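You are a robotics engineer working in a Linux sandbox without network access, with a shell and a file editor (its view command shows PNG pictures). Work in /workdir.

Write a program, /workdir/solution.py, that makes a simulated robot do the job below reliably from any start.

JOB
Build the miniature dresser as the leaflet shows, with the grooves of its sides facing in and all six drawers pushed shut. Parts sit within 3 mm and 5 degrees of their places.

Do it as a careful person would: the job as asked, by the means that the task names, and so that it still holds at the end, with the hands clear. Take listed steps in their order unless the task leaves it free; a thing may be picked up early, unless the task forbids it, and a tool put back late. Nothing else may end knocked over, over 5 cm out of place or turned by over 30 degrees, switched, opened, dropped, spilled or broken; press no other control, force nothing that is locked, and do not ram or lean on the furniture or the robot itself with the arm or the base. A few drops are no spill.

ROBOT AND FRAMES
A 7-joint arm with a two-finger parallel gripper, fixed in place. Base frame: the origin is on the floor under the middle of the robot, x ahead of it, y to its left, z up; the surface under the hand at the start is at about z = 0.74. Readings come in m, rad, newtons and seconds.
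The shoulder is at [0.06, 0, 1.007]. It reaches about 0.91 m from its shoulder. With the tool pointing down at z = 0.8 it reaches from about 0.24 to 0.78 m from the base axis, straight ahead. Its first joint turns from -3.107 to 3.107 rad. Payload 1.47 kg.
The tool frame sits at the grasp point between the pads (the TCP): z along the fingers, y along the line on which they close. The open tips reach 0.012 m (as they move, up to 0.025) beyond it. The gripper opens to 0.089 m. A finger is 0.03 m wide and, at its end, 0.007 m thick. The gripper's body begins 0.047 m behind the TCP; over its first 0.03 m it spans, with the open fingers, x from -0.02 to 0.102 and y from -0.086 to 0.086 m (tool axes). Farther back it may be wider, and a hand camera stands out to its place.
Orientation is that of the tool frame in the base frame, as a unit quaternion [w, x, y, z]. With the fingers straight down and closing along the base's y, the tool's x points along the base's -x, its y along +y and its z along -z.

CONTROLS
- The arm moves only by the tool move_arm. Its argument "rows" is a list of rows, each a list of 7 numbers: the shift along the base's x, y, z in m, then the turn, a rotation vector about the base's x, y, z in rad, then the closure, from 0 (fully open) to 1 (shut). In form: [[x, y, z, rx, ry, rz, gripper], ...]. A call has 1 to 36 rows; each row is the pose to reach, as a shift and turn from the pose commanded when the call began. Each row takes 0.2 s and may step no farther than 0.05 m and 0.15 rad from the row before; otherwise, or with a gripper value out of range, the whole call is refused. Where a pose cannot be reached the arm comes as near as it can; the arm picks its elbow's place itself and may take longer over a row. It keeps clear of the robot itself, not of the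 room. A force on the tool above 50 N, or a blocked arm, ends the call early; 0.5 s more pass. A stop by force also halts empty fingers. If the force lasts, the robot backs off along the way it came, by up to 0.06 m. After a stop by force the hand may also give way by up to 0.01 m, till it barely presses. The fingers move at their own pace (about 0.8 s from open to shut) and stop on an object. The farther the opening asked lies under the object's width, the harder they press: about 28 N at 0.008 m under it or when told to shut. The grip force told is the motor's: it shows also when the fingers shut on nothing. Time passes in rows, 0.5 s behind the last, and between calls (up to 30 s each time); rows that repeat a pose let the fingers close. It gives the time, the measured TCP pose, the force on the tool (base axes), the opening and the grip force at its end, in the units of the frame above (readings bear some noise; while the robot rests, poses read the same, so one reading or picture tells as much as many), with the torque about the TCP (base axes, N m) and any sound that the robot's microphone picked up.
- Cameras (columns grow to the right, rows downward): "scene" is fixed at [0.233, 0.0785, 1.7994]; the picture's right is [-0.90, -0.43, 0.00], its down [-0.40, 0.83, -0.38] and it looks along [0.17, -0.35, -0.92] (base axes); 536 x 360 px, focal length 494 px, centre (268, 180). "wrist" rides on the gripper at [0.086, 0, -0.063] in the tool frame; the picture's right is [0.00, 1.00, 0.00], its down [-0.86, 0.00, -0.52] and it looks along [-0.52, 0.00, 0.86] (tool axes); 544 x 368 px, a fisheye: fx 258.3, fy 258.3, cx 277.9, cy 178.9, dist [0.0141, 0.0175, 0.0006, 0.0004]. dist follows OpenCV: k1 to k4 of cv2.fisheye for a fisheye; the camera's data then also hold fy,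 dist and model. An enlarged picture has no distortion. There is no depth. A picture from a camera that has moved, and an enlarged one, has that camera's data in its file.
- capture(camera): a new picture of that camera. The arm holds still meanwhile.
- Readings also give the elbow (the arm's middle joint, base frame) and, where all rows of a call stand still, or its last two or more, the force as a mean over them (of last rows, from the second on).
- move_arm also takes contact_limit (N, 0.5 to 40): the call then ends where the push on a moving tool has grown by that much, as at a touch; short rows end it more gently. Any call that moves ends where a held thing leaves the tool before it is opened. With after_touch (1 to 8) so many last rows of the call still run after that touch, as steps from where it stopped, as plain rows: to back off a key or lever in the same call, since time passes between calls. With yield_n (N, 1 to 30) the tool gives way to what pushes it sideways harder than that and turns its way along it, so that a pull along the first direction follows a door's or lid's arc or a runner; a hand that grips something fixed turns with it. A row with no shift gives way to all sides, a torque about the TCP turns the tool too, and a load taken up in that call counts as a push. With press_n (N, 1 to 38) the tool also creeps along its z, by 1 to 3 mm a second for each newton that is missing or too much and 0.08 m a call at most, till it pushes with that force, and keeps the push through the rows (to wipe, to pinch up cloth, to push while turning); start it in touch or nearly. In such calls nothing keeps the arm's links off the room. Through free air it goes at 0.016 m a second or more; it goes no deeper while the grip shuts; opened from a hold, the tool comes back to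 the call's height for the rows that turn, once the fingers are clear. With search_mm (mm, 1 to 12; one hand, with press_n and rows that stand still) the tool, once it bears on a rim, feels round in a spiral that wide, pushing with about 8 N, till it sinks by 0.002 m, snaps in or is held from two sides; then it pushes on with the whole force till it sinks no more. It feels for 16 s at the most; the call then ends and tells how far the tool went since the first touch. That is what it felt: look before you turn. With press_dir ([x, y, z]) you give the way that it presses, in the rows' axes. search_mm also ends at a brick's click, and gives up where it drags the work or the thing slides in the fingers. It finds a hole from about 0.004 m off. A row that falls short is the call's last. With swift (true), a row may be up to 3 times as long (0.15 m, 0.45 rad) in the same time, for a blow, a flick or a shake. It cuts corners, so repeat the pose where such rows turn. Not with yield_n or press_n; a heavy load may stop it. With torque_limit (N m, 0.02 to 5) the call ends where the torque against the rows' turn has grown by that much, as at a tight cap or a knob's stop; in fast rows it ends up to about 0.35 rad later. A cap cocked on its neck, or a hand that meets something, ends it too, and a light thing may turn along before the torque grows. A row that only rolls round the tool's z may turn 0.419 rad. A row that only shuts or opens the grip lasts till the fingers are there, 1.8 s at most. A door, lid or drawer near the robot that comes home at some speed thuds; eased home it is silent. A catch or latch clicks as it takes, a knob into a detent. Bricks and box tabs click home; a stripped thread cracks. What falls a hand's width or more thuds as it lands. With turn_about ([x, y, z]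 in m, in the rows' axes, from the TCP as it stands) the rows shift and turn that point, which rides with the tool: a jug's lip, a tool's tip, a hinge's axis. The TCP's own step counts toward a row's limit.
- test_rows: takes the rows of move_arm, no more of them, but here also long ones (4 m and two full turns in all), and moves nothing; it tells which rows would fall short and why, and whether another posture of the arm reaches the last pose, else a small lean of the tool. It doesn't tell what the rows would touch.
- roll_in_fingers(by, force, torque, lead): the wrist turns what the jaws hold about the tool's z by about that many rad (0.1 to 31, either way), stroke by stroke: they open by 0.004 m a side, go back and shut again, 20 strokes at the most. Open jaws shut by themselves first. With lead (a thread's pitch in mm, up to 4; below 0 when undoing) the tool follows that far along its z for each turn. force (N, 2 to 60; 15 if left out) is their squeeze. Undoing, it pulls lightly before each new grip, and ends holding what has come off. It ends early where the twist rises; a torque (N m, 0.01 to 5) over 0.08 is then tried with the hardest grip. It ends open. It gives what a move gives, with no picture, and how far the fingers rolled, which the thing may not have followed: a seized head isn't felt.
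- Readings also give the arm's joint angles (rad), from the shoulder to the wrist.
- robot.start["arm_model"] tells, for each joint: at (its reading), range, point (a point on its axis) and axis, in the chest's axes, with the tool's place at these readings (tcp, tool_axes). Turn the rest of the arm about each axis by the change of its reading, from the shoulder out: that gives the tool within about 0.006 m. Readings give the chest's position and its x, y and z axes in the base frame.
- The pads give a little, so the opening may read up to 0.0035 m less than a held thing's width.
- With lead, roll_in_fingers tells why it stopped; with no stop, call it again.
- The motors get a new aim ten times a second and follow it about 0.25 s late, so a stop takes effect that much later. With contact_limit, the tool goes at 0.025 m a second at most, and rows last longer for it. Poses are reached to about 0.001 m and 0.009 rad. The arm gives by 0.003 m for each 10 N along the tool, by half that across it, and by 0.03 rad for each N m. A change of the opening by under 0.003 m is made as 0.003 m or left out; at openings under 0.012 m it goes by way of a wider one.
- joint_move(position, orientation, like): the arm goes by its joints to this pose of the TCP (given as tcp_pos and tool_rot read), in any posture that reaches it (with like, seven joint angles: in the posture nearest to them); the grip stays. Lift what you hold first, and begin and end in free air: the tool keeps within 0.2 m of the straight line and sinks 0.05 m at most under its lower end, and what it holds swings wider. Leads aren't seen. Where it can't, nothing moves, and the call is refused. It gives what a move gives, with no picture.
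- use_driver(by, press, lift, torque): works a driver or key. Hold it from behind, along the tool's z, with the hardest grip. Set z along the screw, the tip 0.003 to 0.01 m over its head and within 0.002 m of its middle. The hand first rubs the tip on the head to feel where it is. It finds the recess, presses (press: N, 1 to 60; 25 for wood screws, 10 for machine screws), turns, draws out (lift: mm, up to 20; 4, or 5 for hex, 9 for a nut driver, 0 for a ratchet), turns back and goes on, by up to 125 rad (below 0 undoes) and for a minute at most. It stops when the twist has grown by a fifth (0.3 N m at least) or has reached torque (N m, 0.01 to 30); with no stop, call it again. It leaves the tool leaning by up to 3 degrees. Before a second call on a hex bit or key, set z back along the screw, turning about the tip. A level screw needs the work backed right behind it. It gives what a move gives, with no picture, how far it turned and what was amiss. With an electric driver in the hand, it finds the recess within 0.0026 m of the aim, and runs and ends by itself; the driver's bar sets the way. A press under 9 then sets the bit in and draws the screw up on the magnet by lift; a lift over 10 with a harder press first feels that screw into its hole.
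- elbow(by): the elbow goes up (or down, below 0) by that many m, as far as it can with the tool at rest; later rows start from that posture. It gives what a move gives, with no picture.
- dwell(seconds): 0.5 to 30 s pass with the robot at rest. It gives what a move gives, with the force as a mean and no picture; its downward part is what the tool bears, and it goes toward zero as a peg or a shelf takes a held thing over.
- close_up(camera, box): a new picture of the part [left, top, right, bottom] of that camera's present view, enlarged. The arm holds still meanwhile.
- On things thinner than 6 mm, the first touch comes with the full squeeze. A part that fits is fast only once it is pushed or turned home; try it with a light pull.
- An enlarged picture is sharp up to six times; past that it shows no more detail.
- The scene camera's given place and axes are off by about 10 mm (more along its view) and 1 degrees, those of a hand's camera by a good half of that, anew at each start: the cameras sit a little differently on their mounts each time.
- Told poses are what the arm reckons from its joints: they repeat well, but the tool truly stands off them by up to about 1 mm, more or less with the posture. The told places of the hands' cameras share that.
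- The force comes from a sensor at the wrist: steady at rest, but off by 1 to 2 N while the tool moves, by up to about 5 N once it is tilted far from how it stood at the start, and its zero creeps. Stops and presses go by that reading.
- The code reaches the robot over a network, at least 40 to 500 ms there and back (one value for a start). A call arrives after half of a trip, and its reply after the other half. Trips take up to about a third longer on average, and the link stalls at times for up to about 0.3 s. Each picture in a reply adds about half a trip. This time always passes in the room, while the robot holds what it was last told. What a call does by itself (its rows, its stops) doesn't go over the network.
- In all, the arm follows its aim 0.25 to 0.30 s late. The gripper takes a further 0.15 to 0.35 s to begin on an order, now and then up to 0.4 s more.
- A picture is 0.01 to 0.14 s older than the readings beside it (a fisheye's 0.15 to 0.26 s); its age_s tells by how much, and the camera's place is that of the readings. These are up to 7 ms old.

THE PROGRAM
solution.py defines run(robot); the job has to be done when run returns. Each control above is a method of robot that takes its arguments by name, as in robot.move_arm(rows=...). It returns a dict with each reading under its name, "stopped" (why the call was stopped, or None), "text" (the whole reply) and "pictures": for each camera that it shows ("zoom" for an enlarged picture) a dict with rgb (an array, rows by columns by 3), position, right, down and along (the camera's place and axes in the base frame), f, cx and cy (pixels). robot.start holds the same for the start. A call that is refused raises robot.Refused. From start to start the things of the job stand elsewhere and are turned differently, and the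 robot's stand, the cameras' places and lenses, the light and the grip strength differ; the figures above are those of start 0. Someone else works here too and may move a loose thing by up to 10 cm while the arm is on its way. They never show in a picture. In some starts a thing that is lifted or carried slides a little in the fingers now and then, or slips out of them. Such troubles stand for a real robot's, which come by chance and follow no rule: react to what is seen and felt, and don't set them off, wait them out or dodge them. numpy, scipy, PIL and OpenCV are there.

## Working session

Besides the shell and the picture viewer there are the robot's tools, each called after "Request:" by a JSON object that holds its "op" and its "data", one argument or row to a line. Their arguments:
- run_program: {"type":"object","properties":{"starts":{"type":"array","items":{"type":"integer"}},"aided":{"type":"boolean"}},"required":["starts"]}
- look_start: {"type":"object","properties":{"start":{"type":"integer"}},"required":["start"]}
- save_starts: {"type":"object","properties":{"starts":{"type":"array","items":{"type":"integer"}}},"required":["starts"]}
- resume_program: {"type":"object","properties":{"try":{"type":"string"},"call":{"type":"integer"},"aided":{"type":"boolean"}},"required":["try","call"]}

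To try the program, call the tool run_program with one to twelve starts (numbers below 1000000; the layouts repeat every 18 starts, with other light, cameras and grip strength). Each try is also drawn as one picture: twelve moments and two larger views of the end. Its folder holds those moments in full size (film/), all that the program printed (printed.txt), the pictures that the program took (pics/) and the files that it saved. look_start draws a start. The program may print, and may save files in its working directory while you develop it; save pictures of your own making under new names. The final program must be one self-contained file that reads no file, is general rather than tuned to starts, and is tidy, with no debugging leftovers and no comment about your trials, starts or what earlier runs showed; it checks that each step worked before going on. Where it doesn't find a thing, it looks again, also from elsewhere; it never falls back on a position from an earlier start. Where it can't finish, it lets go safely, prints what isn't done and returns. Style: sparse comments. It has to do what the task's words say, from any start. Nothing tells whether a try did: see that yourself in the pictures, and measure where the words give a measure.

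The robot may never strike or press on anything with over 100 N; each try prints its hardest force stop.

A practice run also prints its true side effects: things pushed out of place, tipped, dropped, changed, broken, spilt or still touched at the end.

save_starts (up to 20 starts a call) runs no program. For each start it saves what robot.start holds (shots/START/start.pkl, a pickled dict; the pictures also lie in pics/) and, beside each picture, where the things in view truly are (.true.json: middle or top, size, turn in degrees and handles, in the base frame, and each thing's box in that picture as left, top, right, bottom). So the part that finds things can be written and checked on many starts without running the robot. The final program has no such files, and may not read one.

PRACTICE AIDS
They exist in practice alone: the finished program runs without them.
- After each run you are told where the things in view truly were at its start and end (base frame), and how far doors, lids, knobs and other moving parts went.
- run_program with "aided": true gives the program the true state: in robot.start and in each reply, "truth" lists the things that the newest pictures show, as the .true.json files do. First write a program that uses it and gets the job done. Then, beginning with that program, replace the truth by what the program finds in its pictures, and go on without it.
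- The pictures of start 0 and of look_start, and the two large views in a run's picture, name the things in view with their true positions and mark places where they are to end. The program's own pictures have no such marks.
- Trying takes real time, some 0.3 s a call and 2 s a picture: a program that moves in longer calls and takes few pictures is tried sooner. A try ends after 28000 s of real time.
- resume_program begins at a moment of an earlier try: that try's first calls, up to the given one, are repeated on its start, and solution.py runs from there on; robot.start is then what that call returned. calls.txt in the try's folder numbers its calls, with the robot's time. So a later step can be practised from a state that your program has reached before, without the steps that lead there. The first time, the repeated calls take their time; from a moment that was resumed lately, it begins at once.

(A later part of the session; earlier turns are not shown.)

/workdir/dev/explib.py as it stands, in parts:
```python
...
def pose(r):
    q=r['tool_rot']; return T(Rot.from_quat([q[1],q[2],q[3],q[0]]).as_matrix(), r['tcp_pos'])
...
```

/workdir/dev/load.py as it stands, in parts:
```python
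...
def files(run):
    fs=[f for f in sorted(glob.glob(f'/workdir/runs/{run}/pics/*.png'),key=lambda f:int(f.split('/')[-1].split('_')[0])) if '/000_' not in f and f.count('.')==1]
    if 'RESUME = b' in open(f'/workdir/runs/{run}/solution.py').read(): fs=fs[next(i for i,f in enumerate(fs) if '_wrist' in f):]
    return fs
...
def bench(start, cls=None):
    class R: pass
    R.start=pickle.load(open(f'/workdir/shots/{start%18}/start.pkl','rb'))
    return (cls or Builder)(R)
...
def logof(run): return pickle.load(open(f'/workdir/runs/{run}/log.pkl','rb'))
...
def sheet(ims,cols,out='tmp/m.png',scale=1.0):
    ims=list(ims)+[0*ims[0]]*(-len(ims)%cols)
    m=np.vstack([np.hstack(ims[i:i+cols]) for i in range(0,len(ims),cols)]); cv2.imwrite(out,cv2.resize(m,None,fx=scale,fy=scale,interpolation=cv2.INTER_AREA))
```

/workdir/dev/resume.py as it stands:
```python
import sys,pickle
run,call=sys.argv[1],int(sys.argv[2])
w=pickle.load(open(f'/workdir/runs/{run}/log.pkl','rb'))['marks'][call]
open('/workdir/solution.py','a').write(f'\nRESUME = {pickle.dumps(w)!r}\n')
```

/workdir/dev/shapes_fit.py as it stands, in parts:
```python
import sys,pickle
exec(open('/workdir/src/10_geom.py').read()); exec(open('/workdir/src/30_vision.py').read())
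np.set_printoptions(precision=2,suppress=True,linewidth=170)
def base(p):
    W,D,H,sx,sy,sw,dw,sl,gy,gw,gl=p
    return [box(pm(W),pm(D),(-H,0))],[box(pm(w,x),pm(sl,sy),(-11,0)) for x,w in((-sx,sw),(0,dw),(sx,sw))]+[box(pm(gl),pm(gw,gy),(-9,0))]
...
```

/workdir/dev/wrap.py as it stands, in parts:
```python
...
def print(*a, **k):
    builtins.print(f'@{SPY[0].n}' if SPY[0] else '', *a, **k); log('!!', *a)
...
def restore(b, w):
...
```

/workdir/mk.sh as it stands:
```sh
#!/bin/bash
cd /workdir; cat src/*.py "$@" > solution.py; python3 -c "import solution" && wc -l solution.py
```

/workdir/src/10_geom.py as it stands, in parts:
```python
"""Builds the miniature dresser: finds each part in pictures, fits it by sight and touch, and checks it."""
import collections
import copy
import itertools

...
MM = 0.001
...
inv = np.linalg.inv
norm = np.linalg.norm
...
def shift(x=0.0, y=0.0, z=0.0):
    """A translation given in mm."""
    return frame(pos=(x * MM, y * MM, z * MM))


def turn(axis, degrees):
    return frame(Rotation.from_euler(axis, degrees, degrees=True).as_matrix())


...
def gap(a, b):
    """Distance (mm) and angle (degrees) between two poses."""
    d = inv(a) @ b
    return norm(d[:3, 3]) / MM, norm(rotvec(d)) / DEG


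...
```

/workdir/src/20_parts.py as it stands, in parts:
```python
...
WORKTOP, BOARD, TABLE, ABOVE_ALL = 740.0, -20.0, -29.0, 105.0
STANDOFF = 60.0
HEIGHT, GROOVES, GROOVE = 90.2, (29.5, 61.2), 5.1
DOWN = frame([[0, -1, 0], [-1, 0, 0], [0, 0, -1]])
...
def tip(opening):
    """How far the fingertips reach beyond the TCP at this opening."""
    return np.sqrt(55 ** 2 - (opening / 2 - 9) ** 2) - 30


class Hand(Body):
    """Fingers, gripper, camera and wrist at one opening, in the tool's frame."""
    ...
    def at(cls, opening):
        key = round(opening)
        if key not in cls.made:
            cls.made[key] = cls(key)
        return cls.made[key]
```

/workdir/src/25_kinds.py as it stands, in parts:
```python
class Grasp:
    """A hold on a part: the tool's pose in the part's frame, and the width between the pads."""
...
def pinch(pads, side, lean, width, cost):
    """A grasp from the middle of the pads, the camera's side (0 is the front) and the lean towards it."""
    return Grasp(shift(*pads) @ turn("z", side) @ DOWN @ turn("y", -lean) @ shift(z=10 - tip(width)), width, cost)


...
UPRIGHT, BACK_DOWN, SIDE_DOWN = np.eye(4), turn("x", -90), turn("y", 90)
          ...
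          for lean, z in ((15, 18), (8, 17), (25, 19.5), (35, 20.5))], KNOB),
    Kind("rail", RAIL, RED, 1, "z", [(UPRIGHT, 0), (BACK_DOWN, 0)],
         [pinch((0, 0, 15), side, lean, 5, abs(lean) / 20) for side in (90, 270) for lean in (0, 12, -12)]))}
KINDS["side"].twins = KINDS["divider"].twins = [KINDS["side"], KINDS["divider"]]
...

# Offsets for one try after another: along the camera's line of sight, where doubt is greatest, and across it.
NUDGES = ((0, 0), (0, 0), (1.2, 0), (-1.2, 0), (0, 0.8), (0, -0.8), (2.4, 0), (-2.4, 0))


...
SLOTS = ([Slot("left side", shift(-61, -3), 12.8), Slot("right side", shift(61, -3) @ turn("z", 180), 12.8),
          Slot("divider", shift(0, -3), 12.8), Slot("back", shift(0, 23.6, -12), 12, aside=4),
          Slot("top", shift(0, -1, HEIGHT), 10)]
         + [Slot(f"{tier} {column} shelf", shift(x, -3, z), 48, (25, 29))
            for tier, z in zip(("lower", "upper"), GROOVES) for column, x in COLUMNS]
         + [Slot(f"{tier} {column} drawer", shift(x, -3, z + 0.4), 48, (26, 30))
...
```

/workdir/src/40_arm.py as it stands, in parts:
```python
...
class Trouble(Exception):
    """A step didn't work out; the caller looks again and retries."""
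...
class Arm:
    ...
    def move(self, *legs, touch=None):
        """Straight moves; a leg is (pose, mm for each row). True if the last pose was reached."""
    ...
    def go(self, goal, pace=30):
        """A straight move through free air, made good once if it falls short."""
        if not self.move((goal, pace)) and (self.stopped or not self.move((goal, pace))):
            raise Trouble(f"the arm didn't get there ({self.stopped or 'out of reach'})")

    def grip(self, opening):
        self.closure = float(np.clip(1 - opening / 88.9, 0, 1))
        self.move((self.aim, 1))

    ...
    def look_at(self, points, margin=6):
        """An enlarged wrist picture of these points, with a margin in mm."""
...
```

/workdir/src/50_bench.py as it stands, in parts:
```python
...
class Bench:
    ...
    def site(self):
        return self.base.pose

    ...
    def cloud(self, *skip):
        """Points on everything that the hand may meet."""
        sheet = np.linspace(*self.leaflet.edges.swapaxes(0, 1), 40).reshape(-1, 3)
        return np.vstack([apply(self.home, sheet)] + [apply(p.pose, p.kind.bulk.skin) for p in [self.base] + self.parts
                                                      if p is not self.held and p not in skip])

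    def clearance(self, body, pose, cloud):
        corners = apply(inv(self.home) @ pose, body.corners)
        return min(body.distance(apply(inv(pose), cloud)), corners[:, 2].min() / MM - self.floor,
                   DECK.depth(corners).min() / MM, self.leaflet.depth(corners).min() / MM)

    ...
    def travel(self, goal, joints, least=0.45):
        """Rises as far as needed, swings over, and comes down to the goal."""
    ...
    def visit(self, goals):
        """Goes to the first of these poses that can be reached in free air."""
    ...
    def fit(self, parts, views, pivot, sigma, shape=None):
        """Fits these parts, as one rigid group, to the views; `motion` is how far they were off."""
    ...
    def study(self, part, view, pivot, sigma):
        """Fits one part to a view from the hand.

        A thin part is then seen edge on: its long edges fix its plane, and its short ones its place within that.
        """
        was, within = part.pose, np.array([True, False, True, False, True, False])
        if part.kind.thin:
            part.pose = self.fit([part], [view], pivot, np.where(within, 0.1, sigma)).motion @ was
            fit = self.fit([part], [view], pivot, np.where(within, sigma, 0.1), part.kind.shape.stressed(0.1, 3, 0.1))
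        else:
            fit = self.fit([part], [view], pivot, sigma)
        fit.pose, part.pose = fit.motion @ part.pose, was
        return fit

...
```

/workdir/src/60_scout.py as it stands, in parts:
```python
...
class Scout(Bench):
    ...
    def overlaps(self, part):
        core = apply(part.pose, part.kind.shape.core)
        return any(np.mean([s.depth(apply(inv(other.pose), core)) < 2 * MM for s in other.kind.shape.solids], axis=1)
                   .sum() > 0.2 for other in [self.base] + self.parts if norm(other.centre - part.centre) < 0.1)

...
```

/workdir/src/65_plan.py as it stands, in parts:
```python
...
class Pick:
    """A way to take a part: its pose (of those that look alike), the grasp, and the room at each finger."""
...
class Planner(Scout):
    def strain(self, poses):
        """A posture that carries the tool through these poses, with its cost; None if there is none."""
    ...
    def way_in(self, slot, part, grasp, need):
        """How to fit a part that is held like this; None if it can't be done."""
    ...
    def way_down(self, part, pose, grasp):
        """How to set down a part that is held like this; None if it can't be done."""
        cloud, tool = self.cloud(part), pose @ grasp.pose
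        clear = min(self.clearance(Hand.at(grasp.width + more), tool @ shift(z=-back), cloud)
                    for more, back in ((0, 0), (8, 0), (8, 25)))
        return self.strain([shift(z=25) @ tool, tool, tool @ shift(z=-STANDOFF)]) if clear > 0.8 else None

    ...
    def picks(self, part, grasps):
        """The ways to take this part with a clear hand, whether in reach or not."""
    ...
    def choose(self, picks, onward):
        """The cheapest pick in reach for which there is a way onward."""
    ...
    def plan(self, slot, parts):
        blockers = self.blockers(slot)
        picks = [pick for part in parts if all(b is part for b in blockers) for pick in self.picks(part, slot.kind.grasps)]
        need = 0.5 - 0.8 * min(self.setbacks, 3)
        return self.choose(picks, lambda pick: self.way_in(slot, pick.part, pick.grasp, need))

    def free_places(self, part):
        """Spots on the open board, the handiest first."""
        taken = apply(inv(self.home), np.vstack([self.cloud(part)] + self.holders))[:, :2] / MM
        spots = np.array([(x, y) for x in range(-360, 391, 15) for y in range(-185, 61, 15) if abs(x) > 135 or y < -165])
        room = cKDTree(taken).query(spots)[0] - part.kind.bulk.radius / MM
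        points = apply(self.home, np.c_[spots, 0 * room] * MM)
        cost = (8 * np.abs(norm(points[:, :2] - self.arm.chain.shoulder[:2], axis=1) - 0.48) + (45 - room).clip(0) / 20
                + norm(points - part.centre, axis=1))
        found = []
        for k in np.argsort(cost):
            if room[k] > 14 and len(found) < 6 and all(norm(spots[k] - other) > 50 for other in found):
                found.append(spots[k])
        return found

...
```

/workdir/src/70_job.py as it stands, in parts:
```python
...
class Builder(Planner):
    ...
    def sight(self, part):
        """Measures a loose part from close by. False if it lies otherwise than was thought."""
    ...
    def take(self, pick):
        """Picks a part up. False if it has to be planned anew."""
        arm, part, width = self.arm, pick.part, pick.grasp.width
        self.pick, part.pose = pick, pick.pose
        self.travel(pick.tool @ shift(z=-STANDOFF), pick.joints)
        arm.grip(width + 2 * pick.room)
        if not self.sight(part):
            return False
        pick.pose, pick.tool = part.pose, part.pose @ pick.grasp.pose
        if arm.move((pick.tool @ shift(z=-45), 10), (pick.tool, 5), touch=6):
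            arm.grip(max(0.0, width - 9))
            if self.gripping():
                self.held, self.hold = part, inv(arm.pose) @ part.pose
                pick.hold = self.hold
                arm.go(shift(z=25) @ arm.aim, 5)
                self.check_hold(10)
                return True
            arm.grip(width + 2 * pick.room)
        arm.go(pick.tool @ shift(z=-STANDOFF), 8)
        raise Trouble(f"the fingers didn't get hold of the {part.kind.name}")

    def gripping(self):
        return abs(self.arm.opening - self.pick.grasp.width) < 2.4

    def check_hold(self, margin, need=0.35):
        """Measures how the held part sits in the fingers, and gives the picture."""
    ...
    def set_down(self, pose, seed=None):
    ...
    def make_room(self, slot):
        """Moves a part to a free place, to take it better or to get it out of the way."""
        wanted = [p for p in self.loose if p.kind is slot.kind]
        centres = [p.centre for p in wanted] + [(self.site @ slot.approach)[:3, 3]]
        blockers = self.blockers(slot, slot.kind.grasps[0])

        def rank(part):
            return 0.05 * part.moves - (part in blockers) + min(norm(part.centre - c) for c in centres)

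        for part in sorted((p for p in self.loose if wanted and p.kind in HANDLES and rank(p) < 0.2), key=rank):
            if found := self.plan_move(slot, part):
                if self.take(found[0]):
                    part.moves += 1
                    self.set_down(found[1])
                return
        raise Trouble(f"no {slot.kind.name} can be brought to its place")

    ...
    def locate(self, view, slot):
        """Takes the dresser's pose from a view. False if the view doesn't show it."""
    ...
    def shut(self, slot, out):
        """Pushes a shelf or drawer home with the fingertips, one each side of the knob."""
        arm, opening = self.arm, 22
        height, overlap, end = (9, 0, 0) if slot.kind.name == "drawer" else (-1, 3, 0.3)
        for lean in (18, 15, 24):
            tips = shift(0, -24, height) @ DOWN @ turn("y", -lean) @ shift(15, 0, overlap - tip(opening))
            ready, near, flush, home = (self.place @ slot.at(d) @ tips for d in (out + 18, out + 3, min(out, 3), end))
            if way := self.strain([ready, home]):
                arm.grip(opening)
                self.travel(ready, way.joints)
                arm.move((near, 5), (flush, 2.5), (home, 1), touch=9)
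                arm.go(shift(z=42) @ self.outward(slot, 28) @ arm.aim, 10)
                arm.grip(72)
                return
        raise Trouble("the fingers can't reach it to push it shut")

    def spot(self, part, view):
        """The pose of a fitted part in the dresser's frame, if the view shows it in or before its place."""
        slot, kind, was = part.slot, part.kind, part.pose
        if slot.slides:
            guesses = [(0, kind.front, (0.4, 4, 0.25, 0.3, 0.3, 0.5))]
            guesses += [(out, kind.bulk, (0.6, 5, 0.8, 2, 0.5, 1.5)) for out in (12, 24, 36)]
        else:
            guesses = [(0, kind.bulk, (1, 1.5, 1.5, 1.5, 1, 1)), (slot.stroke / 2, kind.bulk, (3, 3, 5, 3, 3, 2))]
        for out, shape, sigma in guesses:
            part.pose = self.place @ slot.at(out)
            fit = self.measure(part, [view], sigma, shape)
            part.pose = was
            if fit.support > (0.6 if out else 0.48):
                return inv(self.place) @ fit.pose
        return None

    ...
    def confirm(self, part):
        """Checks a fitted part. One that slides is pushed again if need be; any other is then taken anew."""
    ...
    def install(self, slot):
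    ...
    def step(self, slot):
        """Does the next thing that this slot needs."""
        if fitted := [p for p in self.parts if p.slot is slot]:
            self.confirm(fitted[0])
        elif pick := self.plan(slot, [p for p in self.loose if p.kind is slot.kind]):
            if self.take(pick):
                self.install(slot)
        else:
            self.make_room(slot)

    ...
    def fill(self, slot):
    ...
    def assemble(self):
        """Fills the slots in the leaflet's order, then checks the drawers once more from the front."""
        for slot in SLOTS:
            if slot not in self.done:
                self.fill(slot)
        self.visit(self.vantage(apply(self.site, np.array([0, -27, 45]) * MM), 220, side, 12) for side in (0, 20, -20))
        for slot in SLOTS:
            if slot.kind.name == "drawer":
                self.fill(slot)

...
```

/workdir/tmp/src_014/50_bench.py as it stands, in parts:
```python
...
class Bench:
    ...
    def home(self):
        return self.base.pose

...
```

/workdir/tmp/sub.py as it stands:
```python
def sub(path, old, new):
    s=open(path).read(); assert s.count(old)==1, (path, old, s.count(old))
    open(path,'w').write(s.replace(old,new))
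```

```bash
cd /workdir && for r in runs/01[4689]_*; do awk -v r=$r '/^== /{s=$2" "$3" "$4} /left the tool/{print r, s, $1, $2, $3, $5, $6, $7, $8, $9}' $r/log.txt; done | sed 's/runs.//' | cut -c1-150; echo; for r in runs/01[689]_*; do echo "$r: $(grep -v 'drift\|^@[0-9]* t \|make room\|is built' $r/printed.txt | head -8 | tr '\n' '|' | cut -c1-260)"; done
```

```text
014_start36 bottom left drawer [385] move_arm rows=18 t=656.7 p=[ 574.1 -215.4 892.8]
014_start36 bottom left drawer !! bottom left the arm was stopped on
014_start36 middle right drawer [515] move_arm rows=20 t=901.0 p=[ 317.1 -306.5 929.4]
014_start36 middle right drawer !! middle right the arm was stopped on
014_start46 upper right drawer [586] move_arm rows=10 t=1100.9 p=[511.6 307.4 813.1] F=[
014_start46 upper right drawer !! upper right the arm was stopped on
018_start84 lower right shelf [334] move_arm rows=5 t=624.2 p=[388.9 228.7 799.1] F=[-0.1
018_start84 lower right shelf !! lower right the arm didn't get there
018_start87 bottom left drawer [576] joint_move rows=0 t=917.2 p=[584.9 261.5 923.9] F=[-0.2
018_start87 bottom left drawer !! bottom left the arm was stopped (the
019_start74 rail mark 718 [728] move_arm rows=15 t=1245.9 p=[483.8 279.1 932.5] F=[
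019_start74 rail mark 718 !! rail: the was stopped on its way
019_start76 lower right shelf [296] move_arm rows=6 t=536.1 p=[ 336.2 -115.3 801.2]
019_start76 lower right shelf !! lower right the arm didn't get there
019_start76 upper left drawer [595] move_arm rows=25 t=1061.0 p=[398.9 -40.2 928. ]
019_start76 upper left drawer !! upper left the arm was stopped on
019_start86 upper right drawer [618] move_arm rows=22 t=1084.0 p=[486.6 321.8 848.7] F=[
019_start86 upper right drawer !! upper right the arm was stopped on

runs/016_start54: @207 back: the back isn't where it was|@263 top: no top can be brought to its place|@278 top: no top can be brought to its place|@290 top: no top can be brought to its place|@303 top: no top can be brought to its place|@315 top: no top can be brought to its pl
runs/016_start61: @262 back: it doesn't go in|@262 run|    task()|    ~~~~^^|  File "solution.py", line 1700, in <lambda>|    for task in (lambda: (builder.prepare(), builder.assemble()), builder.withdraw):|                                             ~~~~~~~~~~~~~~~~^^|  File 
runs/018_start72: 
runs/018_start75: 
runs/018_start78: @411 bottom right drawer: the drawer isn't where it was|
runs/018_start81: 
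runs/018_start84: @149 left side: the side isn't where it was|@334 lower right shelf: the arm didn't get there (stopped in row 5: the held thing left the tool; the commanded pose is now the measured one)|@467 bottom left drawer: the drawer isn't where it was|@655 upper right dr
runs/018_start87: @394 bottom left drawer: the dresser isn't where it was|@428 bottom left drawer: the dresser isn't where it was|@462 bottom left drawer: the dresser isn't where it was|@499 bottom left drawer: the dresser isn't where it was|@536 bottom left drawer: the dresser
runs/019_start73: @555 upper right drawer: the drawer isn't where it was|
runs/019_start74: @455 back out upper right shelf 4|@483 bottom left drawer: the drawer isn't where it was|@728 rail: the arm was stopped on its way (stopped in row 13: the held thing left the tool; the commanded pose is now the measured one)|@741 rail: no rail can be brought t
runs/019_start76: @296 lower right shelf: the arm didn't get there (stopped in row 6: the held thing left the tool; the commanded pose is now the measured one)|@455 bottom right drawer: the drawer isn't where it was|@595 upper left drawer: the arm was stopped on its way (stoppe
runs/019_start77: @513 upper left drawer: the fingers didn't get hold of the drawer|
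runs/019_start79: @227 back out back 4|@234 back out back 4|
runs/019_start80: 
runs/019_start82: @440 middle left drawer: the drawer isn't where it was|
runs/019_start83: 
runs/019_start85: 
runs/019_start86: @618 upper right drawer: the arm was stopped on its way (stopped in row 22: the held thing left the tool; the commanded pose is now the measured one)|
runs/019_start88: 
runs/019_start89: @199 back out back 4|@206 back out back 4|@213 back out back 4|@433 bottom right drawer: the drawer isn't where it was|
```

View /workdir/runs/019_start74/film.png

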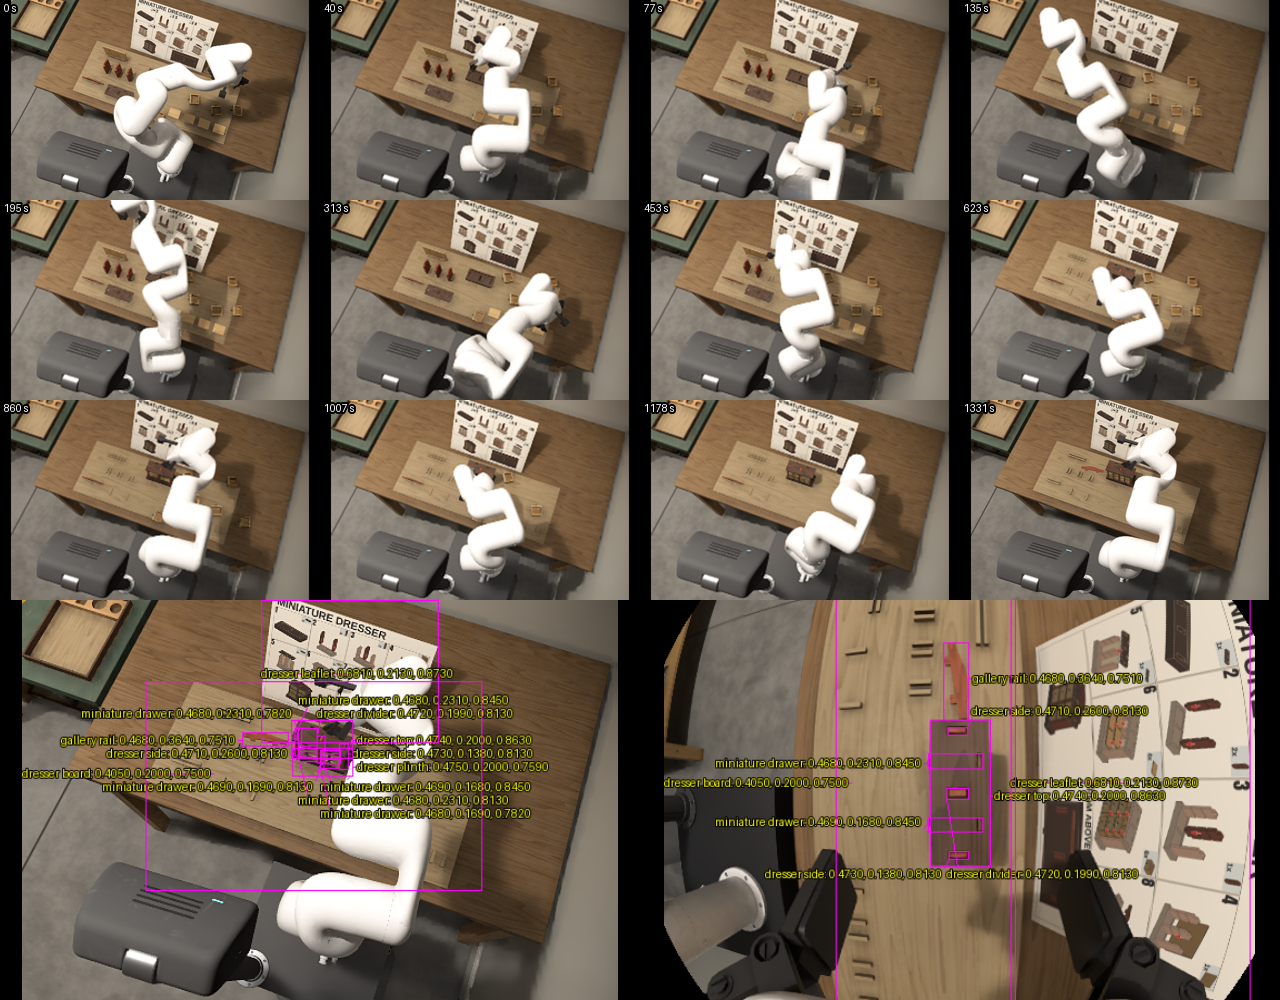

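```bash
cd /workdir && tail -40 runs/019_start74/log.txt | cut -c1-200 | sed 's/ q=\[[^]]*\]//' | grep -v "^  \[" | head -30; python3 - <<'E'
from dev.load import *
fs=files('019_start74'); print(len(fs),fs[-22:])
ims=[cv2.imread(f) for f in fs[-24:]]
sheet([cv2.resize(i,(400,400)) for i in ims[:12]],4)
E
```

```text
  fit 295 @777 base+: d=[-0.68  1.96 -0.08][ 0.   -0.    2.41] sup=0.40 bal=0.32 ev=16 n=317
  fit 296 @777 base+: d=[0.47 0.79 0.  ][-0.01 -0.    0.15] sup=0.19 bal=0.18 ev=-24 n=359
  fit 297 @777 base+: d=[-4.68  2.62  0.04][0.02 0.   3.63] sup=0.25 bal=0.18 ev=-11 n=327
== rail mark 777 t=1302
!! make room rail
!! rail: no rail can be brought to its place
  FOUND 16 rail[-163.    0.  -17.][   9. -124. -122.]
  fit 298 @789 base+: d=[ 0.08  0.02 -0.06][-0.    0.   -0.01] sup=0.80 bal=0.67 ev=100 n=291
  fit 299 @789 base+: d=[ 0.08  2.01 -0.04][ 0.    0.   -0.01] sup=0.78 bal=0.56 ev=95 n=311
  fit 300 @789 base+: d=[-0.26  1.27 -0.1 ][ 0.   -0.    1.18] sup=0.34 bal=0.27 ev=9 n=306
  fit 301 @789 base+: d=[-0.78  2.16 -0.09][ 0.   -0.    2.49] sup=0.39 bal=0.32 ev=17 n=318
  fit 302 @789 base+: d=[ 0.43  0.34 -0.01][-0.   -0.    0.36] sup=0.19 bal=0.17 ev=-24 n=361
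  fit 303 @789 base+: d=[-5.22  2.53  0.06][0.02 0.   3.64] sup=0.25 bal=0.15 ev=-12 n=318
== rail mark 789 t=1315
!! make room rail
!! rail: no rail can be brought to its place
  FOUND 16 rail[-163.    0.  -17.][   9. -124. -122.]
  route slack 1.30 z 192
  fit 304 @801 base+: d=[0.14 0.1  0.  ][-0.    0.    0.02] sup=0.79 bal=0.63 ev=102 n=307
  fit 305 @801 base+: d=[0.13 2.1  0.02][0.   0.   0.02] sup=0.77 bal=0.54 ev=93 n=323
  fit 306 @801 base+: d=[-0.19  1.36 -0.09][ 0.   -0.    1.15] sup=0.34 bal=0.28 ev=9 n=304
  fit 307 @801 base+: d=[-0.73  2.27 -0.08][ 0.   -0.    2.52] sup=0.39 bal=0.32 ev=16 n=326
  fit 308 @801 base+: d=[ 0.49  0.65 -0.01][ 0.   -0.01  0.4 ] sup=0.19 bal=0.17 ev=-25 n=363
  fit 309 @801 base+: d=[-4.66  2.87  0.02][0.02 0.   3.55] sup=0.25 bal=0.18 ev=-12 n=326
== rail mark 801 t=1328
!! make room rail
!! rail: no rail can be brought to its place
!! Stopped: the rail couldn't be fitted.
!! drift [0.91 7.36] 0.5
!! Not done: rail.
 191 ['/workdir/runs/019_start74/pics/793_zoom.png', '/workdir/runs/019_start74/pics/796_zoom.png', '/workdir/runs/019_start74/pics/799_zoom.png', '/workdir/runs/019_start74/pics/802_zoom.png', '/workdir/runs/019_start74/pics/805_zoom.png', '/workdir/runs/019_start74/pics/808_zoom.png', '/workdir/runs/019_start74/pics/811_zoom.png', '/workdir/runs/019_start74/pics/814_zoom.png', '/workdir/runs/019_start74/pics/817_zoom.png', '/workdir/runs/019_start74/pics/820_zoom.png', '/workdir/runs/019_start74/pics/823_zoom.png', '/workdir/runs/019_start74/pics/826_zoom.png', '/workdir/runs/019_start74/pics/829_zoom.png', '/workdir/runs/019_start74/pics/832_zoom.png', '/workdir/runs/019_start74/pics/836_zoom.png', '/workdir/runs/019_start74/pics/839_zoom.png', '/workdir/runs/019_start74/pics/842_zoom.png', '/workdir/runs/019_start74/pics/845_zoom.png',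 '/workdir/runs/019_start74/pics/848_zoom.png', '/workdir/runs/019_start74/pics/851_zoom.png', '/workdir/runs/019_start74/pics/854_zoom.png', '/workdir/runs/019_start74/pics/857_zoom.png']
```

View /workdir/tmp/m.png

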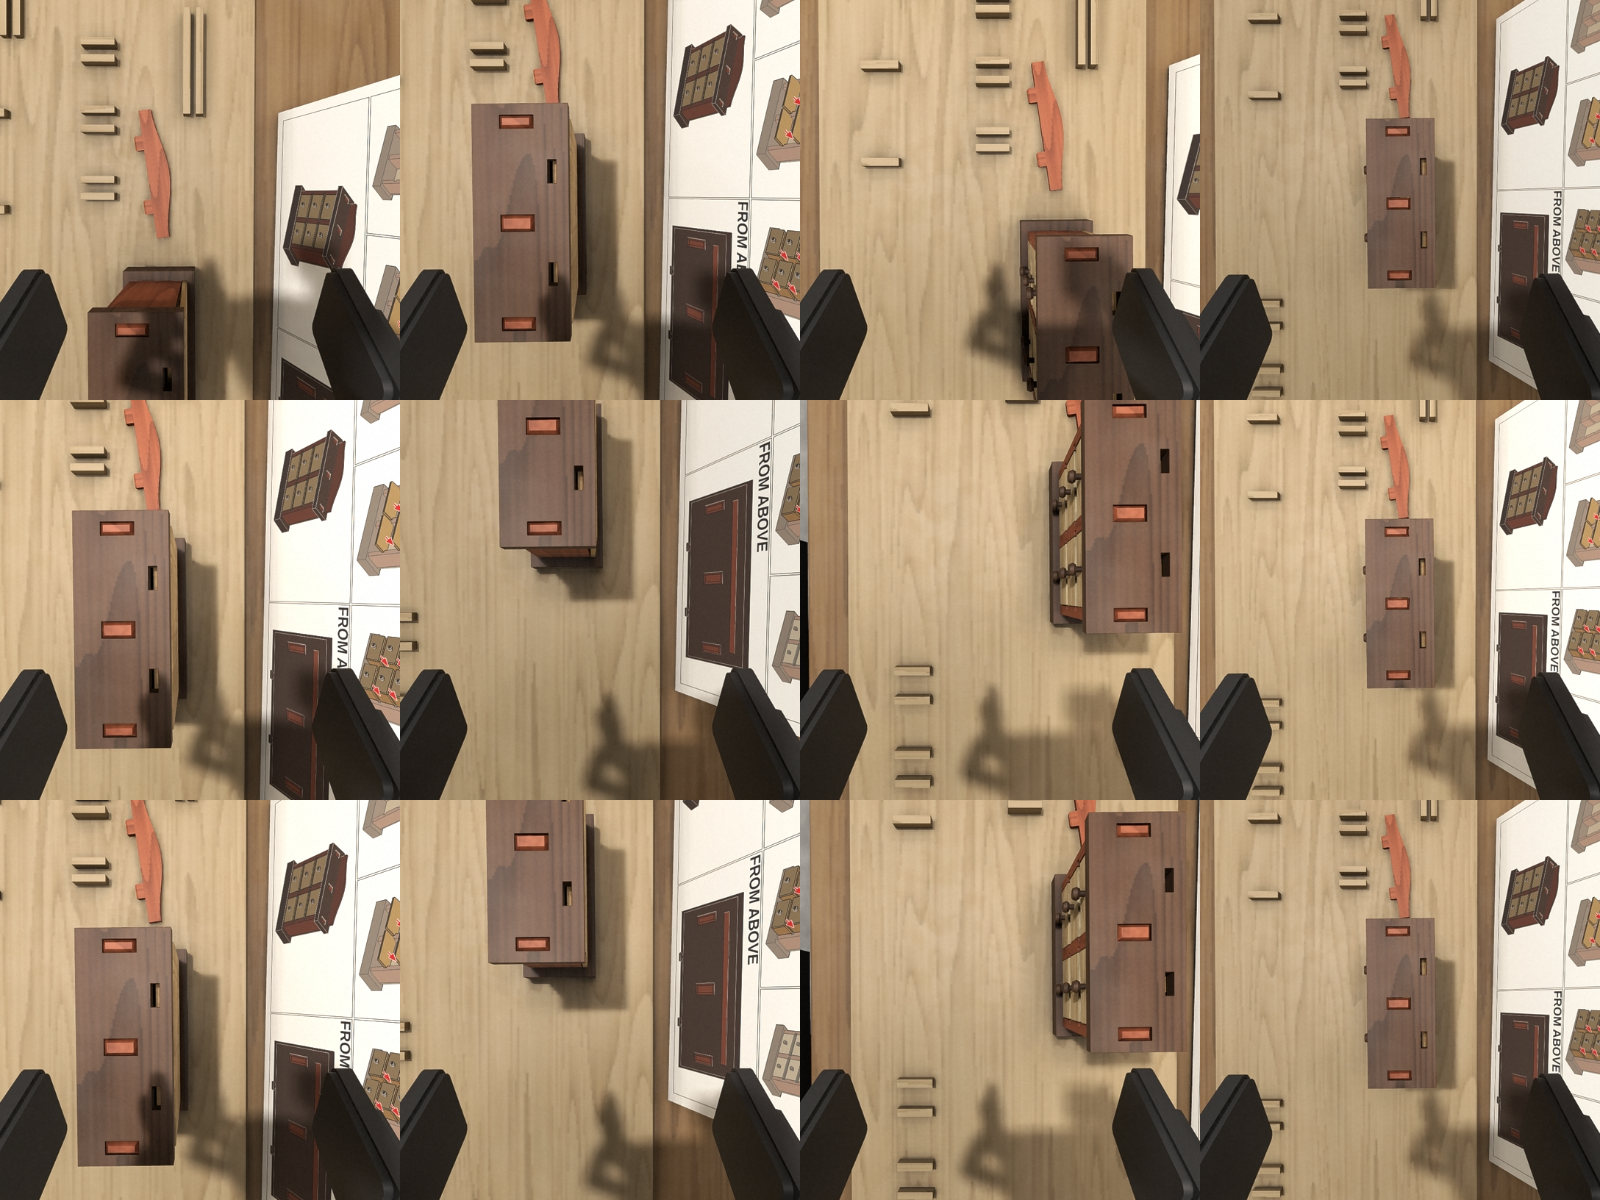

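```bash
cd /workdir && cp -r src tmp/src_019 && cat > tmp/t.py <<'E'
from dev.load import *
for s in range(72,90):
    run=glob.glob(f'runs/01[89]_start{s}')[0][5:]
    w=list(logof(run)['marks'].values())[-1]
    b=bench(s); restore(b,w); res=[]
    for side,lean,z in ((180,12,30),(180,8,30),(180,7,45),(180,7,55)):
        tips=shift(0,25,z)@turn('z',side)@DOWN@turn('y',-lean)@shift(15,0,-tip(22))
        way=b.strain([b.site@shift(y=y)@tips for y in (12,0)])
        cl=b.clearance(Hand.at(22),b.site@tips,b.cloud(*[p for p in b.parts if p.kind.name=='back']))
        res.append(f"{way.cost:.1f}/q4={way.joints[3]:.2f}/{cl:.1f}" if way else 'None')
    print(s,round(norm(b.home[:2,3]-b.arm.chain.shoulder[:2])*1000),*res)
print(b.arm.chain.low,b.arm.chain.high, b.arm.chain.points)
E
python3 -m tmp.t
```

```text
 72 479 0.2/q4=1.67/3.6 0.2/q4=1.77/2.4 0.2/q4=1.78/-0.5 0.2/q4=1.77/-0.8
 73 594 0.5/q4=0.85/3.6 0.4/q4=1.06/2.4 0.4/q4=1.09/-0.5 0.4/q4=1.08/-0.8
 74 455 0.3/q4=1.83/3.6 0.3/q4=1.91/2.4 0.3/q4=1.92/-0.5 0.3/q4=1.91/-0.8
 75 580 0.4/q4=1.10/3.6 0.4/q4=1.25/2.4 0.4/q4=1.27/-0.5 0.4/q4=1.25/-0.8
 76 419 0.4/q4=1.98/3.6 0.4/q4=2.06/2.4 0.4/q4=2.07/-0.5 0.4/q4=2.06/-0.8
 77 595 0.4/q4=0.88/3.6 0.3/q4=1.08/2.4 0.3/q4=1.11/-0.5 0.3/q4=1.10/-0.8
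 78 582 0.4/q4=0.94/3.6 0.4/q4=1.13/2.4 0.4/q4=1.16/-0.5 0.4/q4=1.14/-0.8
 79 410 0.3/q4=2.01/3.6 0.3/q4=2.09/2.4 0.3/q4=2.10/-0.5 0.3/q4=2.09/-0.8
 80 632 None None None None
 81 592 0.4/q4=0.92/3.6 0.4/q4=1.11/2.4 0.4/q4=1.14/-0.5 0.4/q4=1.13/-0.8
 82 534 0.3/q4=1.38/3.6 0.3/q4=1.50/2.4 0.3/q4=1.52/-0.5 0.3/q4=1.51/-0.8
 83 593 0.5/q4=0.88/3.6 0.5/q4=1.08/2.4 0.5/q4=1.11/-0.5 0.5/q4=1.10/-0.8
 84 545 0.4/q4=1.32/3.6 0.4/q4=1.45/2.4 0.4/q4=1.46/-0.5 0.4/q4=1.45/-0.8
 85 411 0.3/q4=2.01/3.6 0.3/q4=2.09/2.4 0.3/q4=2.10/-0.5 0.3/q4=2.09/-0.8
 86 582 0.5/q4=0.98/3.6 0.5/q4=1.16/2.4 0.5/q4=1.18/-0.5 0.5/q4=1.17/-0.8
 87 627 None None None None
 88 410 0.4/q4=2.02/3.6 0.4/q4=2.10/2.4 0.4/q4=2.11/-0.5 0.4/q4=2.10/-0.8
 89 544 0.4/q4=1.34/3.6 0.4/q4=1.46/2.4 0.4/q4=1.48/-0.5 0.4/q4=1.47/-0.8
 [-3.05 -2.02 -3.05 -0.05 -3.05 -1.66 -3.05] [3.05 2.06 3.05 3.16 3.05 3.11 3.05] [[ 0.06 -0.    1.01]
 [ 0.06 -0.    1.01]
 [ 0.07  0.01  1.3 ]
 [ 0.1   0.04  1.3 ]
 [ 0.36  0.28  1.29]
 [ 0.36  0.28  1.29]
 [ 0.41  0.34  1.2 ]]
```

```bash
cd /workdir && cat > tmp/t.py <<'E'
from dev.load import *
for s in (72,73,79,80,81,87):
    run=glob.glob(f'runs/01[89]_start{s}')[0][5:]
    w=list(logof(run)['marks'].values())[-1]
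    b=bench(s); restore(b,w); res=[]
    for side in (90,270):
        tips=shift(0,25.2,66)@turn('x',-12)@shift(y=-40)@turn('z',side)@DOWN@shift(z=-tip(80))
        behind=shift(y=7)@tips
        way=b.strain([b.site@p for p in (behind@shift(z=-65),behind,tips)])
        cl=[b.clearance(Hand.at(80),b.site@p,b.cloud(*[p for p in b.parts if p.kind.name=='back'])) for p in (behind@shift(z=-65),behind,tips)]
        res.append(f"{way.cost:.1f}/q4={way.joints[3]:.2f}/{np.round(cl,1)}" if way else 'None')
    print(s,round(norm(b.home[:2,3]-b.arm.chain.shoulder[:2])*1000),*res)
E
python3 -m tmp.t
```

```text
 72 479 0.1/q4=1.78/[21.5  9.1  2.3] 0.5/q4=1.78/[21.5  9.1  2.3]
 73 594 0.7/q4=1.12/[21.5  9.1  2.3] 0.2/q4=1.12/[21.5  9.1  2.3]
 79 410 0.1/q4=2.08/[21.5  9.1  2.3] 0.6/q4=2.08/[21.5  9.1  2.3]
 80 632 1.2/q4=0.64/[21.5  9.1  2.3] 0.7/q4=0.64/[21.5  9.1  2.3]
 81 592 0.7/q4=1.17/[21.5  9.1  2.3] 0.2/q4=1.16/[21.5  9.1  2.3]
 87 627 1.1/q4=0.66/[30.   9.1  2.3] 0.7/q4=0.66/[30.   9.1  2.3]
```

```bash
cd /workdir && python3 - <<'E'
from tmp.sub import sub
f='src/70_job.py'
sub(f,'''        height, overlap, end = (9, 0, 0) if slot.kind.name == "drawer" else (-1, 3, 0.3)
''','''        # The higher a drawer lies, the farther the back leans away behind it until `snug` has been at it.
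        height, overlap, end = (9, 0, -0.028 * slot.seat[2, 3] / MM) if slot.kind.name == "drawer" else (-1, 3, 0.3)
''')
sub(f,'''    def spot(self, part, view):''','''    def snug(self):
        """Drawers drag their shelves in, which tips the back in its groove. One fingertip draws it upright again."""
        arm, opening, slot = self.arm, 80, SLOTS[3]
        tips = min((shift(0, 25.2, 66) @ turn("x", -11) @ shift(y=-opening / 2) @ turn("z", side) @ DOWN
                    @ shift(z=-tip(opening)) for side in (90, 270)), key=lambda t: gap(arm.aim, self.site @ t)[1])
        behind = shift(y=7) @ tips
        if way := self.strain([self.site @ behind @ shift(z=-STANDOFF), self.site @ tips]):
            arm.grip(opening)
            self.travel(self.site @ behind @ shift(z=-STANDOFF), way.joints)
            if self.locate(arm.look_at(self.base.corners, 50), slot):
                if arm.move((self.place @ behind, 5), touch=4):
                    arm.move((self.place @ tips, 1), touch=4)
                    arm.go(self.place @ behind, 3)
                arm.go(arm.aim @ shift(z=-STANDOFF), 8)

    def spot(self, part, view):''')
sub(f,'''                self.fill(slot)
        self.visit(''','''                self.fill(slot)
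        with contextlib.suppress(Trouble):
            self.snug()
        self.visit(''')
sub('src/10_geom.py','import collections\n','import collections\nimport contextlib\n')
E
grep "^== " runs/019_start80/log.txt | tail -16; ./mk.sh dev/wrap.py; cat tmp/sub.py
```

```text
== middle right drawer mark 500 t=1040
== middle right drawer mark 530 t=1103
== upper left drawer mark 532 t=1105
== upper left drawer mark 551 t=1154
== upper left drawer mark 584 t=1221
== upper right drawer mark 586 t=1222
== upper right drawer mark 604 t=1271
== upper right drawer mark 634 t=1328
== rail mark 636 t=1330
== rail mark 659 t=1375
== bottom left drawer mark 662 t=1381
== bottom right drawer mark 664 t=1383
== middle left drawer mark 666 t=1385
== middle right drawer mark 668 t=1388
== upper left drawer mark 670 t=1390
== upper right drawer mark 672 t=1393
1882 solution.py
def sub(path, old, new):
    s=open(path).read(); assert s.count(old)==1, (path, old, s.count(old))
    open(path,'w').write(s.replace(old,new))
```

```bash
cd /workdir && cat > tmp/t.py <<'E'
from dev.load import *
for s in (72,73,74,76,79,80,85,88):
    run=glob.glob(f'runs/01[89]_start{s}')[0][5:]
    w=list(logof(run)['marks'].values())[-1]
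    b=bench(s); restore(b,w); res=[]
    for side in (90,270):
        under=b.site@shift(0,-32,HEIGHT-0.5)@turn('x',45)@shift(y=13)@turn('z',side)@DOWN@shift(z=-tip(26))
        way=b.strain([under@shift(z=-40),under,shift(z=42)@under])
        cl=[b.clearance(Hand.at(26),p,b.cloud(*[p for p in b.parts if p.kind.name=='rail'])) for p in (under@shift(z=-40),under)]
        res.append(f"{way.cost:.1f}/q={np.round(way.joints,2)}/{np.round(cl,1)}" if way else 'None')
    print(s,round(norm(b.home[:2,3]-b.arm.chain.shoulder[:2])*1000),*res)
E
python3 -m tmp.t
```

```text
 72 479 1.4/q=[-1.19 -0.37  0.61  2.96 -0.05 -0.27  1.91]/[30.   1.8] 1.6/q=[-1.19 -0.37  0.6   2.96 -0.05 -0.27 -1.24]/[30.   1.8]
 73 594 None 0.2/q=[ 0.95  0.05  0.03  2.34 -1.68  0.15  0.26]/[30.   1.8]
 74 455 1.6/q=[ 0.53 -0.41  0.05  2.79 -1.41  0.38 -2.88]/[30.   1.8] 0.9/q=[ 0.4  -0.42  0.17  2.79 -1.38  0.33  0.24]/[30.   1.8]
 76 419 2.2/q=[-0.15 -0.68  0.31  3.06 -1.03 -0.09  2.79]/[30.   1.8] 1.8/q=[-0.15 -0.68  0.3   3.06 -1.03 -0.09 -0.35]/[30.   1.8]
 79 410 1.7/q=[-0.22 -0.67  0.09  3.06 -1.32 -0.14  2.83]/[30.   1.8] 2.1/q=[-0.22 -0.67  0.09  3.06 -1.32 -0.14 -0.32]/[30.   1.8]
 80 632 None 0.2/q=[ 0.84  0.17 -0.02  2.19 -1.75  0.02  0.2 ]/[30.   1.8]
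 85 411 1.7/q=[-0.27 -0.66  0.11  3.06 -1.32 -0.19  2.8 ]/[30.   1.8] 2.1/q=[-0.28 -0.66  0.11  3.06 -1.32 -0.19 -0.34]/[30.   1.8]
 88 410 2.1/q=[-0.14 -0.68 -0.    3.06 -1.37 -0.09  2.84]/[30.   1.8] 1.7/q=[-0.14 -0.68 -0.    3.06 -1.37 -0.09 -0.3 ]/[30.   1.8]
```

```bash
cd /workdir && python3 - <<'E'
from tmp.sub import sub
f='src/70_job.py'
sub(f,'''        arm, part, width = self.arm, pick.part, pick.grasp.width
        self.pick, part.pose = pick, pick.pose
        self.travel(pick.tool @ shift(z=-STANDOFF), pick.joints)
        arm.grip(width + 2 * pick.room)
        if not self.sight(part):
            return False
        pick.pose, pick.tool = part.pose, part.pose @ pick.grasp.pose
        if arm.move((pick.tool @ shift(z=-45), 10), (pick.tool, 5), touch=6):
            arm.grip(max(0.0, width - 9))
            if self.gripping():
                self.held, self.hold = part, inv(arm.pose) @ part.pose
                pick.hold = self.hold
                arm.go(shift(z=25) @ arm.aim, 5)
                self.check_hold(10)
                return True
            arm.grip(width + 2 * pick.room)
        arm.go(pick.tool @ shift(z=-STANDOFF), 8)
        raise Trouble(f"the fingers didn't get hold of the {part.kind.name}")
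''','''        self.pick, pick.part.pose = pick, pick.pose
        self.travel(pick.tool @ shift(z=-STANDOFF), pick.joints)
        self.arm.grip(pick.grasp.width + 2 * pick.room)
        if not self.sight(pick.part):
            return False
        pick.pose, pick.tool = pick.part.pose, pick.part.pose @ pick.grasp.pose
        self.grab(pick, (pick.tool @ shift(z=-45), 10), (pick.tool, 5))
        return True

    def grab(self, pick, *legs):
        """Goes in along these legs, grips and lifts."""
        arm, start = self.arm, self.arm.aim
        if arm.move(*legs, touch=6):
            arm.grip(max(0.0, pick.grasp.width - 9))
            if self.gripping():
                self.held, self.hold = pick.part, inv(arm.pose) @ pick.pose
                pick.hold = self.hold
                arm.go(shift(z=25) @ arm.aim, 5)
                self.check_hold(10)
                return
            arm.grip(pick.grasp.width + 2 * pick.room)
        arm.go(start, 8)
        raise Trouble(f"the fingers didn't get hold of the {pick.part.kind.name}")

    def scoop(self, slot, pick):
        """Lays a flat rail over the top's front edge, then tilts it up with one finger and takes it by its faces."""
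        part, lift = pick.part, shift(z=-16)
        self.set_down(self.site @ LEDGE)
        pick = self.pick = self.choose([Pick(part, self.site @ SCOOPED, grasp, 10.5, grasp.cost) for grasp in SLANTED],
                                       lambda p: self.way_in(slot, part, p.grasp, 0))
        if not pick:
            raise Trouble("it can't be reached from below")
        self.arm.grip(pick.grasp.width + 2 * pick.room)
        self.travel(lift @ pick.tool @ shift(z=-STANDOFF), pick.joints)
        if not self.locate(self.arm.look_at(part.corners, 40), slot):
            raise Trouble("the dresser isn't where it was")
        pick.pose, pick.tool = self.place @ SCOOPED, self.place @ SCOOPED @ pick.grasp.pose
        self.grab(pick, (lift @ pick.tool @ shift(z=-30), 8), (lift @ pick.tool, 3), (pick.tool, 2))
''')
sub(f,'''        if fitted := [p for p in self.parts if p.slot is slot]:
            self.confirm(fitted[0])
        elif pick := self.plan(slot, [p for p in self.loose if p.kind is slot.kind]):
            if self.take(pick):
                self.install(slot)
''','''        wanted = [p for p in self.loose if p.kind is slot.kind]
        if fitted := [p for p in self.parts if p.slot is slot]:
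            self.confirm(fitted[0])
        elif pick := self.plan(slot, wanted):
            if self.take(pick):
                self.install(slot)
        elif pick := slot.name == "rail" and self.plan_flat(wanted):
            if self.take(pick):
                self.scoop(slot, pick)
                self.install(slot)
''')
sub('src/65_plan.py','''    def free_places(self, part):''','''    def plan_flat(self, rails):
        return self.choose([pick for rail in rails for pick in self.picks(rail, FLAT)],
                           lambda pick: self.way_down(pick.part, self.site @ LEDGE, pick.grasp))

    def free_places(self, part):''')
sub('src/25_kinds.py','''

# Offsets for one try''','''
# A fallen rail is taken by its edges (FLAT), laid on the top (LEDGE), tilted (SCOOPED) and taken again (SLANTED).
FLAT = [Grasp(inv(BACK_DOWN) @ pinch((0, 10.5, 9.4), side, 0, 21, 0).pose, 21) for side in (90, 270)]
LEDGE = shift(0, -19, HEIGHT + 11.5) @ turn("z", 180) @ BACK_DOWN
SCOOPED = shift(0, -32, HEIGHT + 15.5) @ turn("x", 45) @ shift(0, 13, -9.7)
SLANTED = [pinch((0, 0, z), side, lean, 5, abs(lean) / 80)
           for side in (90, 270) for lean, z in ((0, 19.7), (20, 24.2), (-20, 24.2), (35, 26.5), (-35, 26.5))]

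# Offsets for one try''')
sub('src/25_kinds.py','''[(UPRIGHT, 0), (BACK_DOWN, 0)],
         [pinch((0, 0, 15)''','''[(UPRIGHT, 0), (BACK_DOWN, 0), (BACK_DOWN, HEIGHT + 9 - BOARD)],
         [pinch((0, 0, 15)''')
sub('src/50_bench.py','''        if part.kind.thin:
            part.pose = self.fit(''','''        if part.kind.thin and abs(was[:3, 1] @ pivot[:3, 1]) > 0.7:
            part.pose = self.fit(''')
sub('src/50_bench.py','''        A thin part is then seen edge on: its long edges fix its plane, and its short ones its place within that.''','''        Of a thin part that is seen edge on, the long edges fix its plane, and the short ones its place within that.''')
sub('src/60_scout.py','< 2 * MM for s in other','< 1.2 * MM for s in other')
E
./mk.sh dev/wrap.py; cat > tmp/t.py <<'E'
from dev.load import *
for s in (72,73,74,76,79,80,85,88):
    run=glob.glob(f'runs/01[89]_start{s}')[0][5:]
    w=list(logof(run)['marks'].values())[-1]
    b=bench(s); restore(b,w); res=[]
    part=[p for p in b.parts if p.kind.name=='rail'][0]; part.slot=None; slot=SLOTS[-1]
    if s==74:
        pk=b.plan_flat([part]); print(pk and (pk.cost,pk.room,pk.joints,pk.grasp.pose[:3,3]/MM))
    part.pose=b.site@LEDGE
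    pick=b.choose([Pick(part, b.site @ SCOOPED, grasp, 10.5, grasp.cost) for grasp in SLANTED], lambda p: b.way_in(slot, part, p.grasp, 0))
    under=shift(z=-16)@pick.tool
    print(s,SLANTED.index(pick.grasp),round(pick.cost,2),pick.joints,[round(b.clearance(Hand.at(26),under@shift(z=-k),b.cloud()),1) for k in (60,30,10,0)],b.clearance(Hand.at(5),pick.tool,b.cloud(part)))
E
python3 -m tmp.t; grep "^== rail" runs/019_start74/log.txt
```

```text
1917 solution.py
 72 3 0.9 [-0.91 -0.39 -0.12  2.74  1.39  0.73  0.  ] [np.float64(28.3), np.float64(8.1), np.float64(1.3), np.float64(1.1)] 6.681980515339256
 73 5 0.45 [ 0.93 -0.07  0.07  2.42 -1.42  0.15  0.  ] [30.0, np.float64(13.9), np.float64(1.1), np.float64(1.1)] 6.681980515339367
 (np.float64(2.028123869980139), 9, array([ 0.72,  0.43,  0.  ,  1.86,  0.01,  0.87, -1.01]), array([  0.  , -24.38,  10.5 ]))
 74 1 1.4 [ 0.67 -0.59  0.08  3.06  0.8  -0.21  1.3 ] [30.0, np.float64(11.9), np.float64(1.3), np.float64(1.1)] 6.681980515339367
 76 8 0.87 [ 0.87 -0.26  0.05  2.6  -1.02  1.22  0.19] [np.float64(28.3), np.float64(8.1), np.float64(1.3), np.float64(1.1)] 6.681980515339367
 79 3 1.31 [-0.31 -0.7  -0.11  2.95  1.2   0.86  0.09] [np.float64(28.3), np.float64(8.1), np.float64(1.3), np.float64(1.1)] 6.681980515339589
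 80 5 0.39 [ 0.81  0.05  0.01  2.3  -1.41  0.02 -0.14] [30.0, np.float64(13.8), np.float64(1.1), np.float64(1.1)] 6.681980515339367
 85 3 1.31 [-0.33 -0.67 -0.1   2.94  1.19  0.88  0.07] [np.float64(28.3), np.float64(8.1), np.float64(1.3), np.float64(1.1)] 6.681980515339589
 88 8 1.0 [ 0.74 -0.39  0.06  2.72 -1.06  1.16  0.13] [np.float64(28.3), np.float64(8.1), np.float64(1.3), np.float64(1.1)] 6.6819805153397
== rail mark 718 t=1226
== rail mark 741 t=1260
== rail mark 753 t=1274
== rail mark 765 t=1288
== rail mark 777 t=1302
== rail mark 789 t=1315
== rail mark 801 t=1328
```

```bash
cd /workdir && python3 - <<'E'
from tmp.sub import sub
sub('src/25_kinds.py','''SLANTED = [pinch((0, 0, z), side, lean, 5, abs(lean) / 80)
           for side in (90, 270) for lean, z in ((0, 19.7), (20, 24.2), (-20, 24.2), (35, 26.5), (-35, 26.5))]''','''SLANTED = [pinch((0, 0, 27), side, lean, 5, 0) for side in (90, 270) for lean in (40, -40)]''')
E
./mk.sh dev/wrap.py; python3 -m tmp.t; python3 dev/resume.py 019_start74 741
```

```text
1916 solution.py
 72 0 0.36 [-1.03 -0.31 -0.1   2.69  1.37  0.89 -0.06] [np.float64(25.1), np.float64(7.2), np.float64(1.3), np.float64(1.1)] 6.681980515339145
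 73 2 0.58 [ 1.55  0.3  -0.06  1.97 -1.09  1.21  0.05] [np.float64(25.1), np.float64(7.3), np.float64(1.3), np.float64(1.1)] 6.681980515339589
 (np.float64(2.028123869980139), 9, array([ 0.72,  0.43,  0.  ,  1.86,  0.01,  0.87, -1.01]), array([  0.  , -24.38,  10.5 ]))
 74 0 0.82 [ 0.37 -0.62 -0.09  2.93  1.7   0.45  0.04] [np.float64(25.1), np.float64(7.3), np.float64(1.3), np.float64(1.1)] 6.681980515339034
 76 2 0.42 [ 0.92 -0.15  0.03  2.51 -1.    1.32  0.22] [np.float64(25.1), np.float64(7.3), np.float64(1.3), np.float64(1.1)] 6.681980515339478
 79 0 0.74 [-0.42 -0.57 -0.09  2.89  1.2   1.01 -0.02] [np.float64(25.1), np.float64(7.3), np.float64(1.3), np.float64(1.1)] 6.681980515339811
 80 2 0.9 [ 1.4   0.32 -0.07  1.97 -1.18  1.08 -0.  ] [np.float64(25.1), np.float64(7.2), np.float64(1.3), np.float64(1.1)] 6.681980515338923
 85 0 0.71 [-0.44 -0.54 -0.09  2.87  1.19  1.04 -0.03] [np.float64(25.1), np.float64(7.3), np.float64(1.3), np.float64(1.1)] 6.6819805153397
 88 2 0.52 [ 0.8  -0.28  0.05  2.64 -1.04  1.27  0.18] [np.float64(25.1), np.float64(7.2), np.float64(1.3), np.float64(1.1)] 6.6819805153397
```

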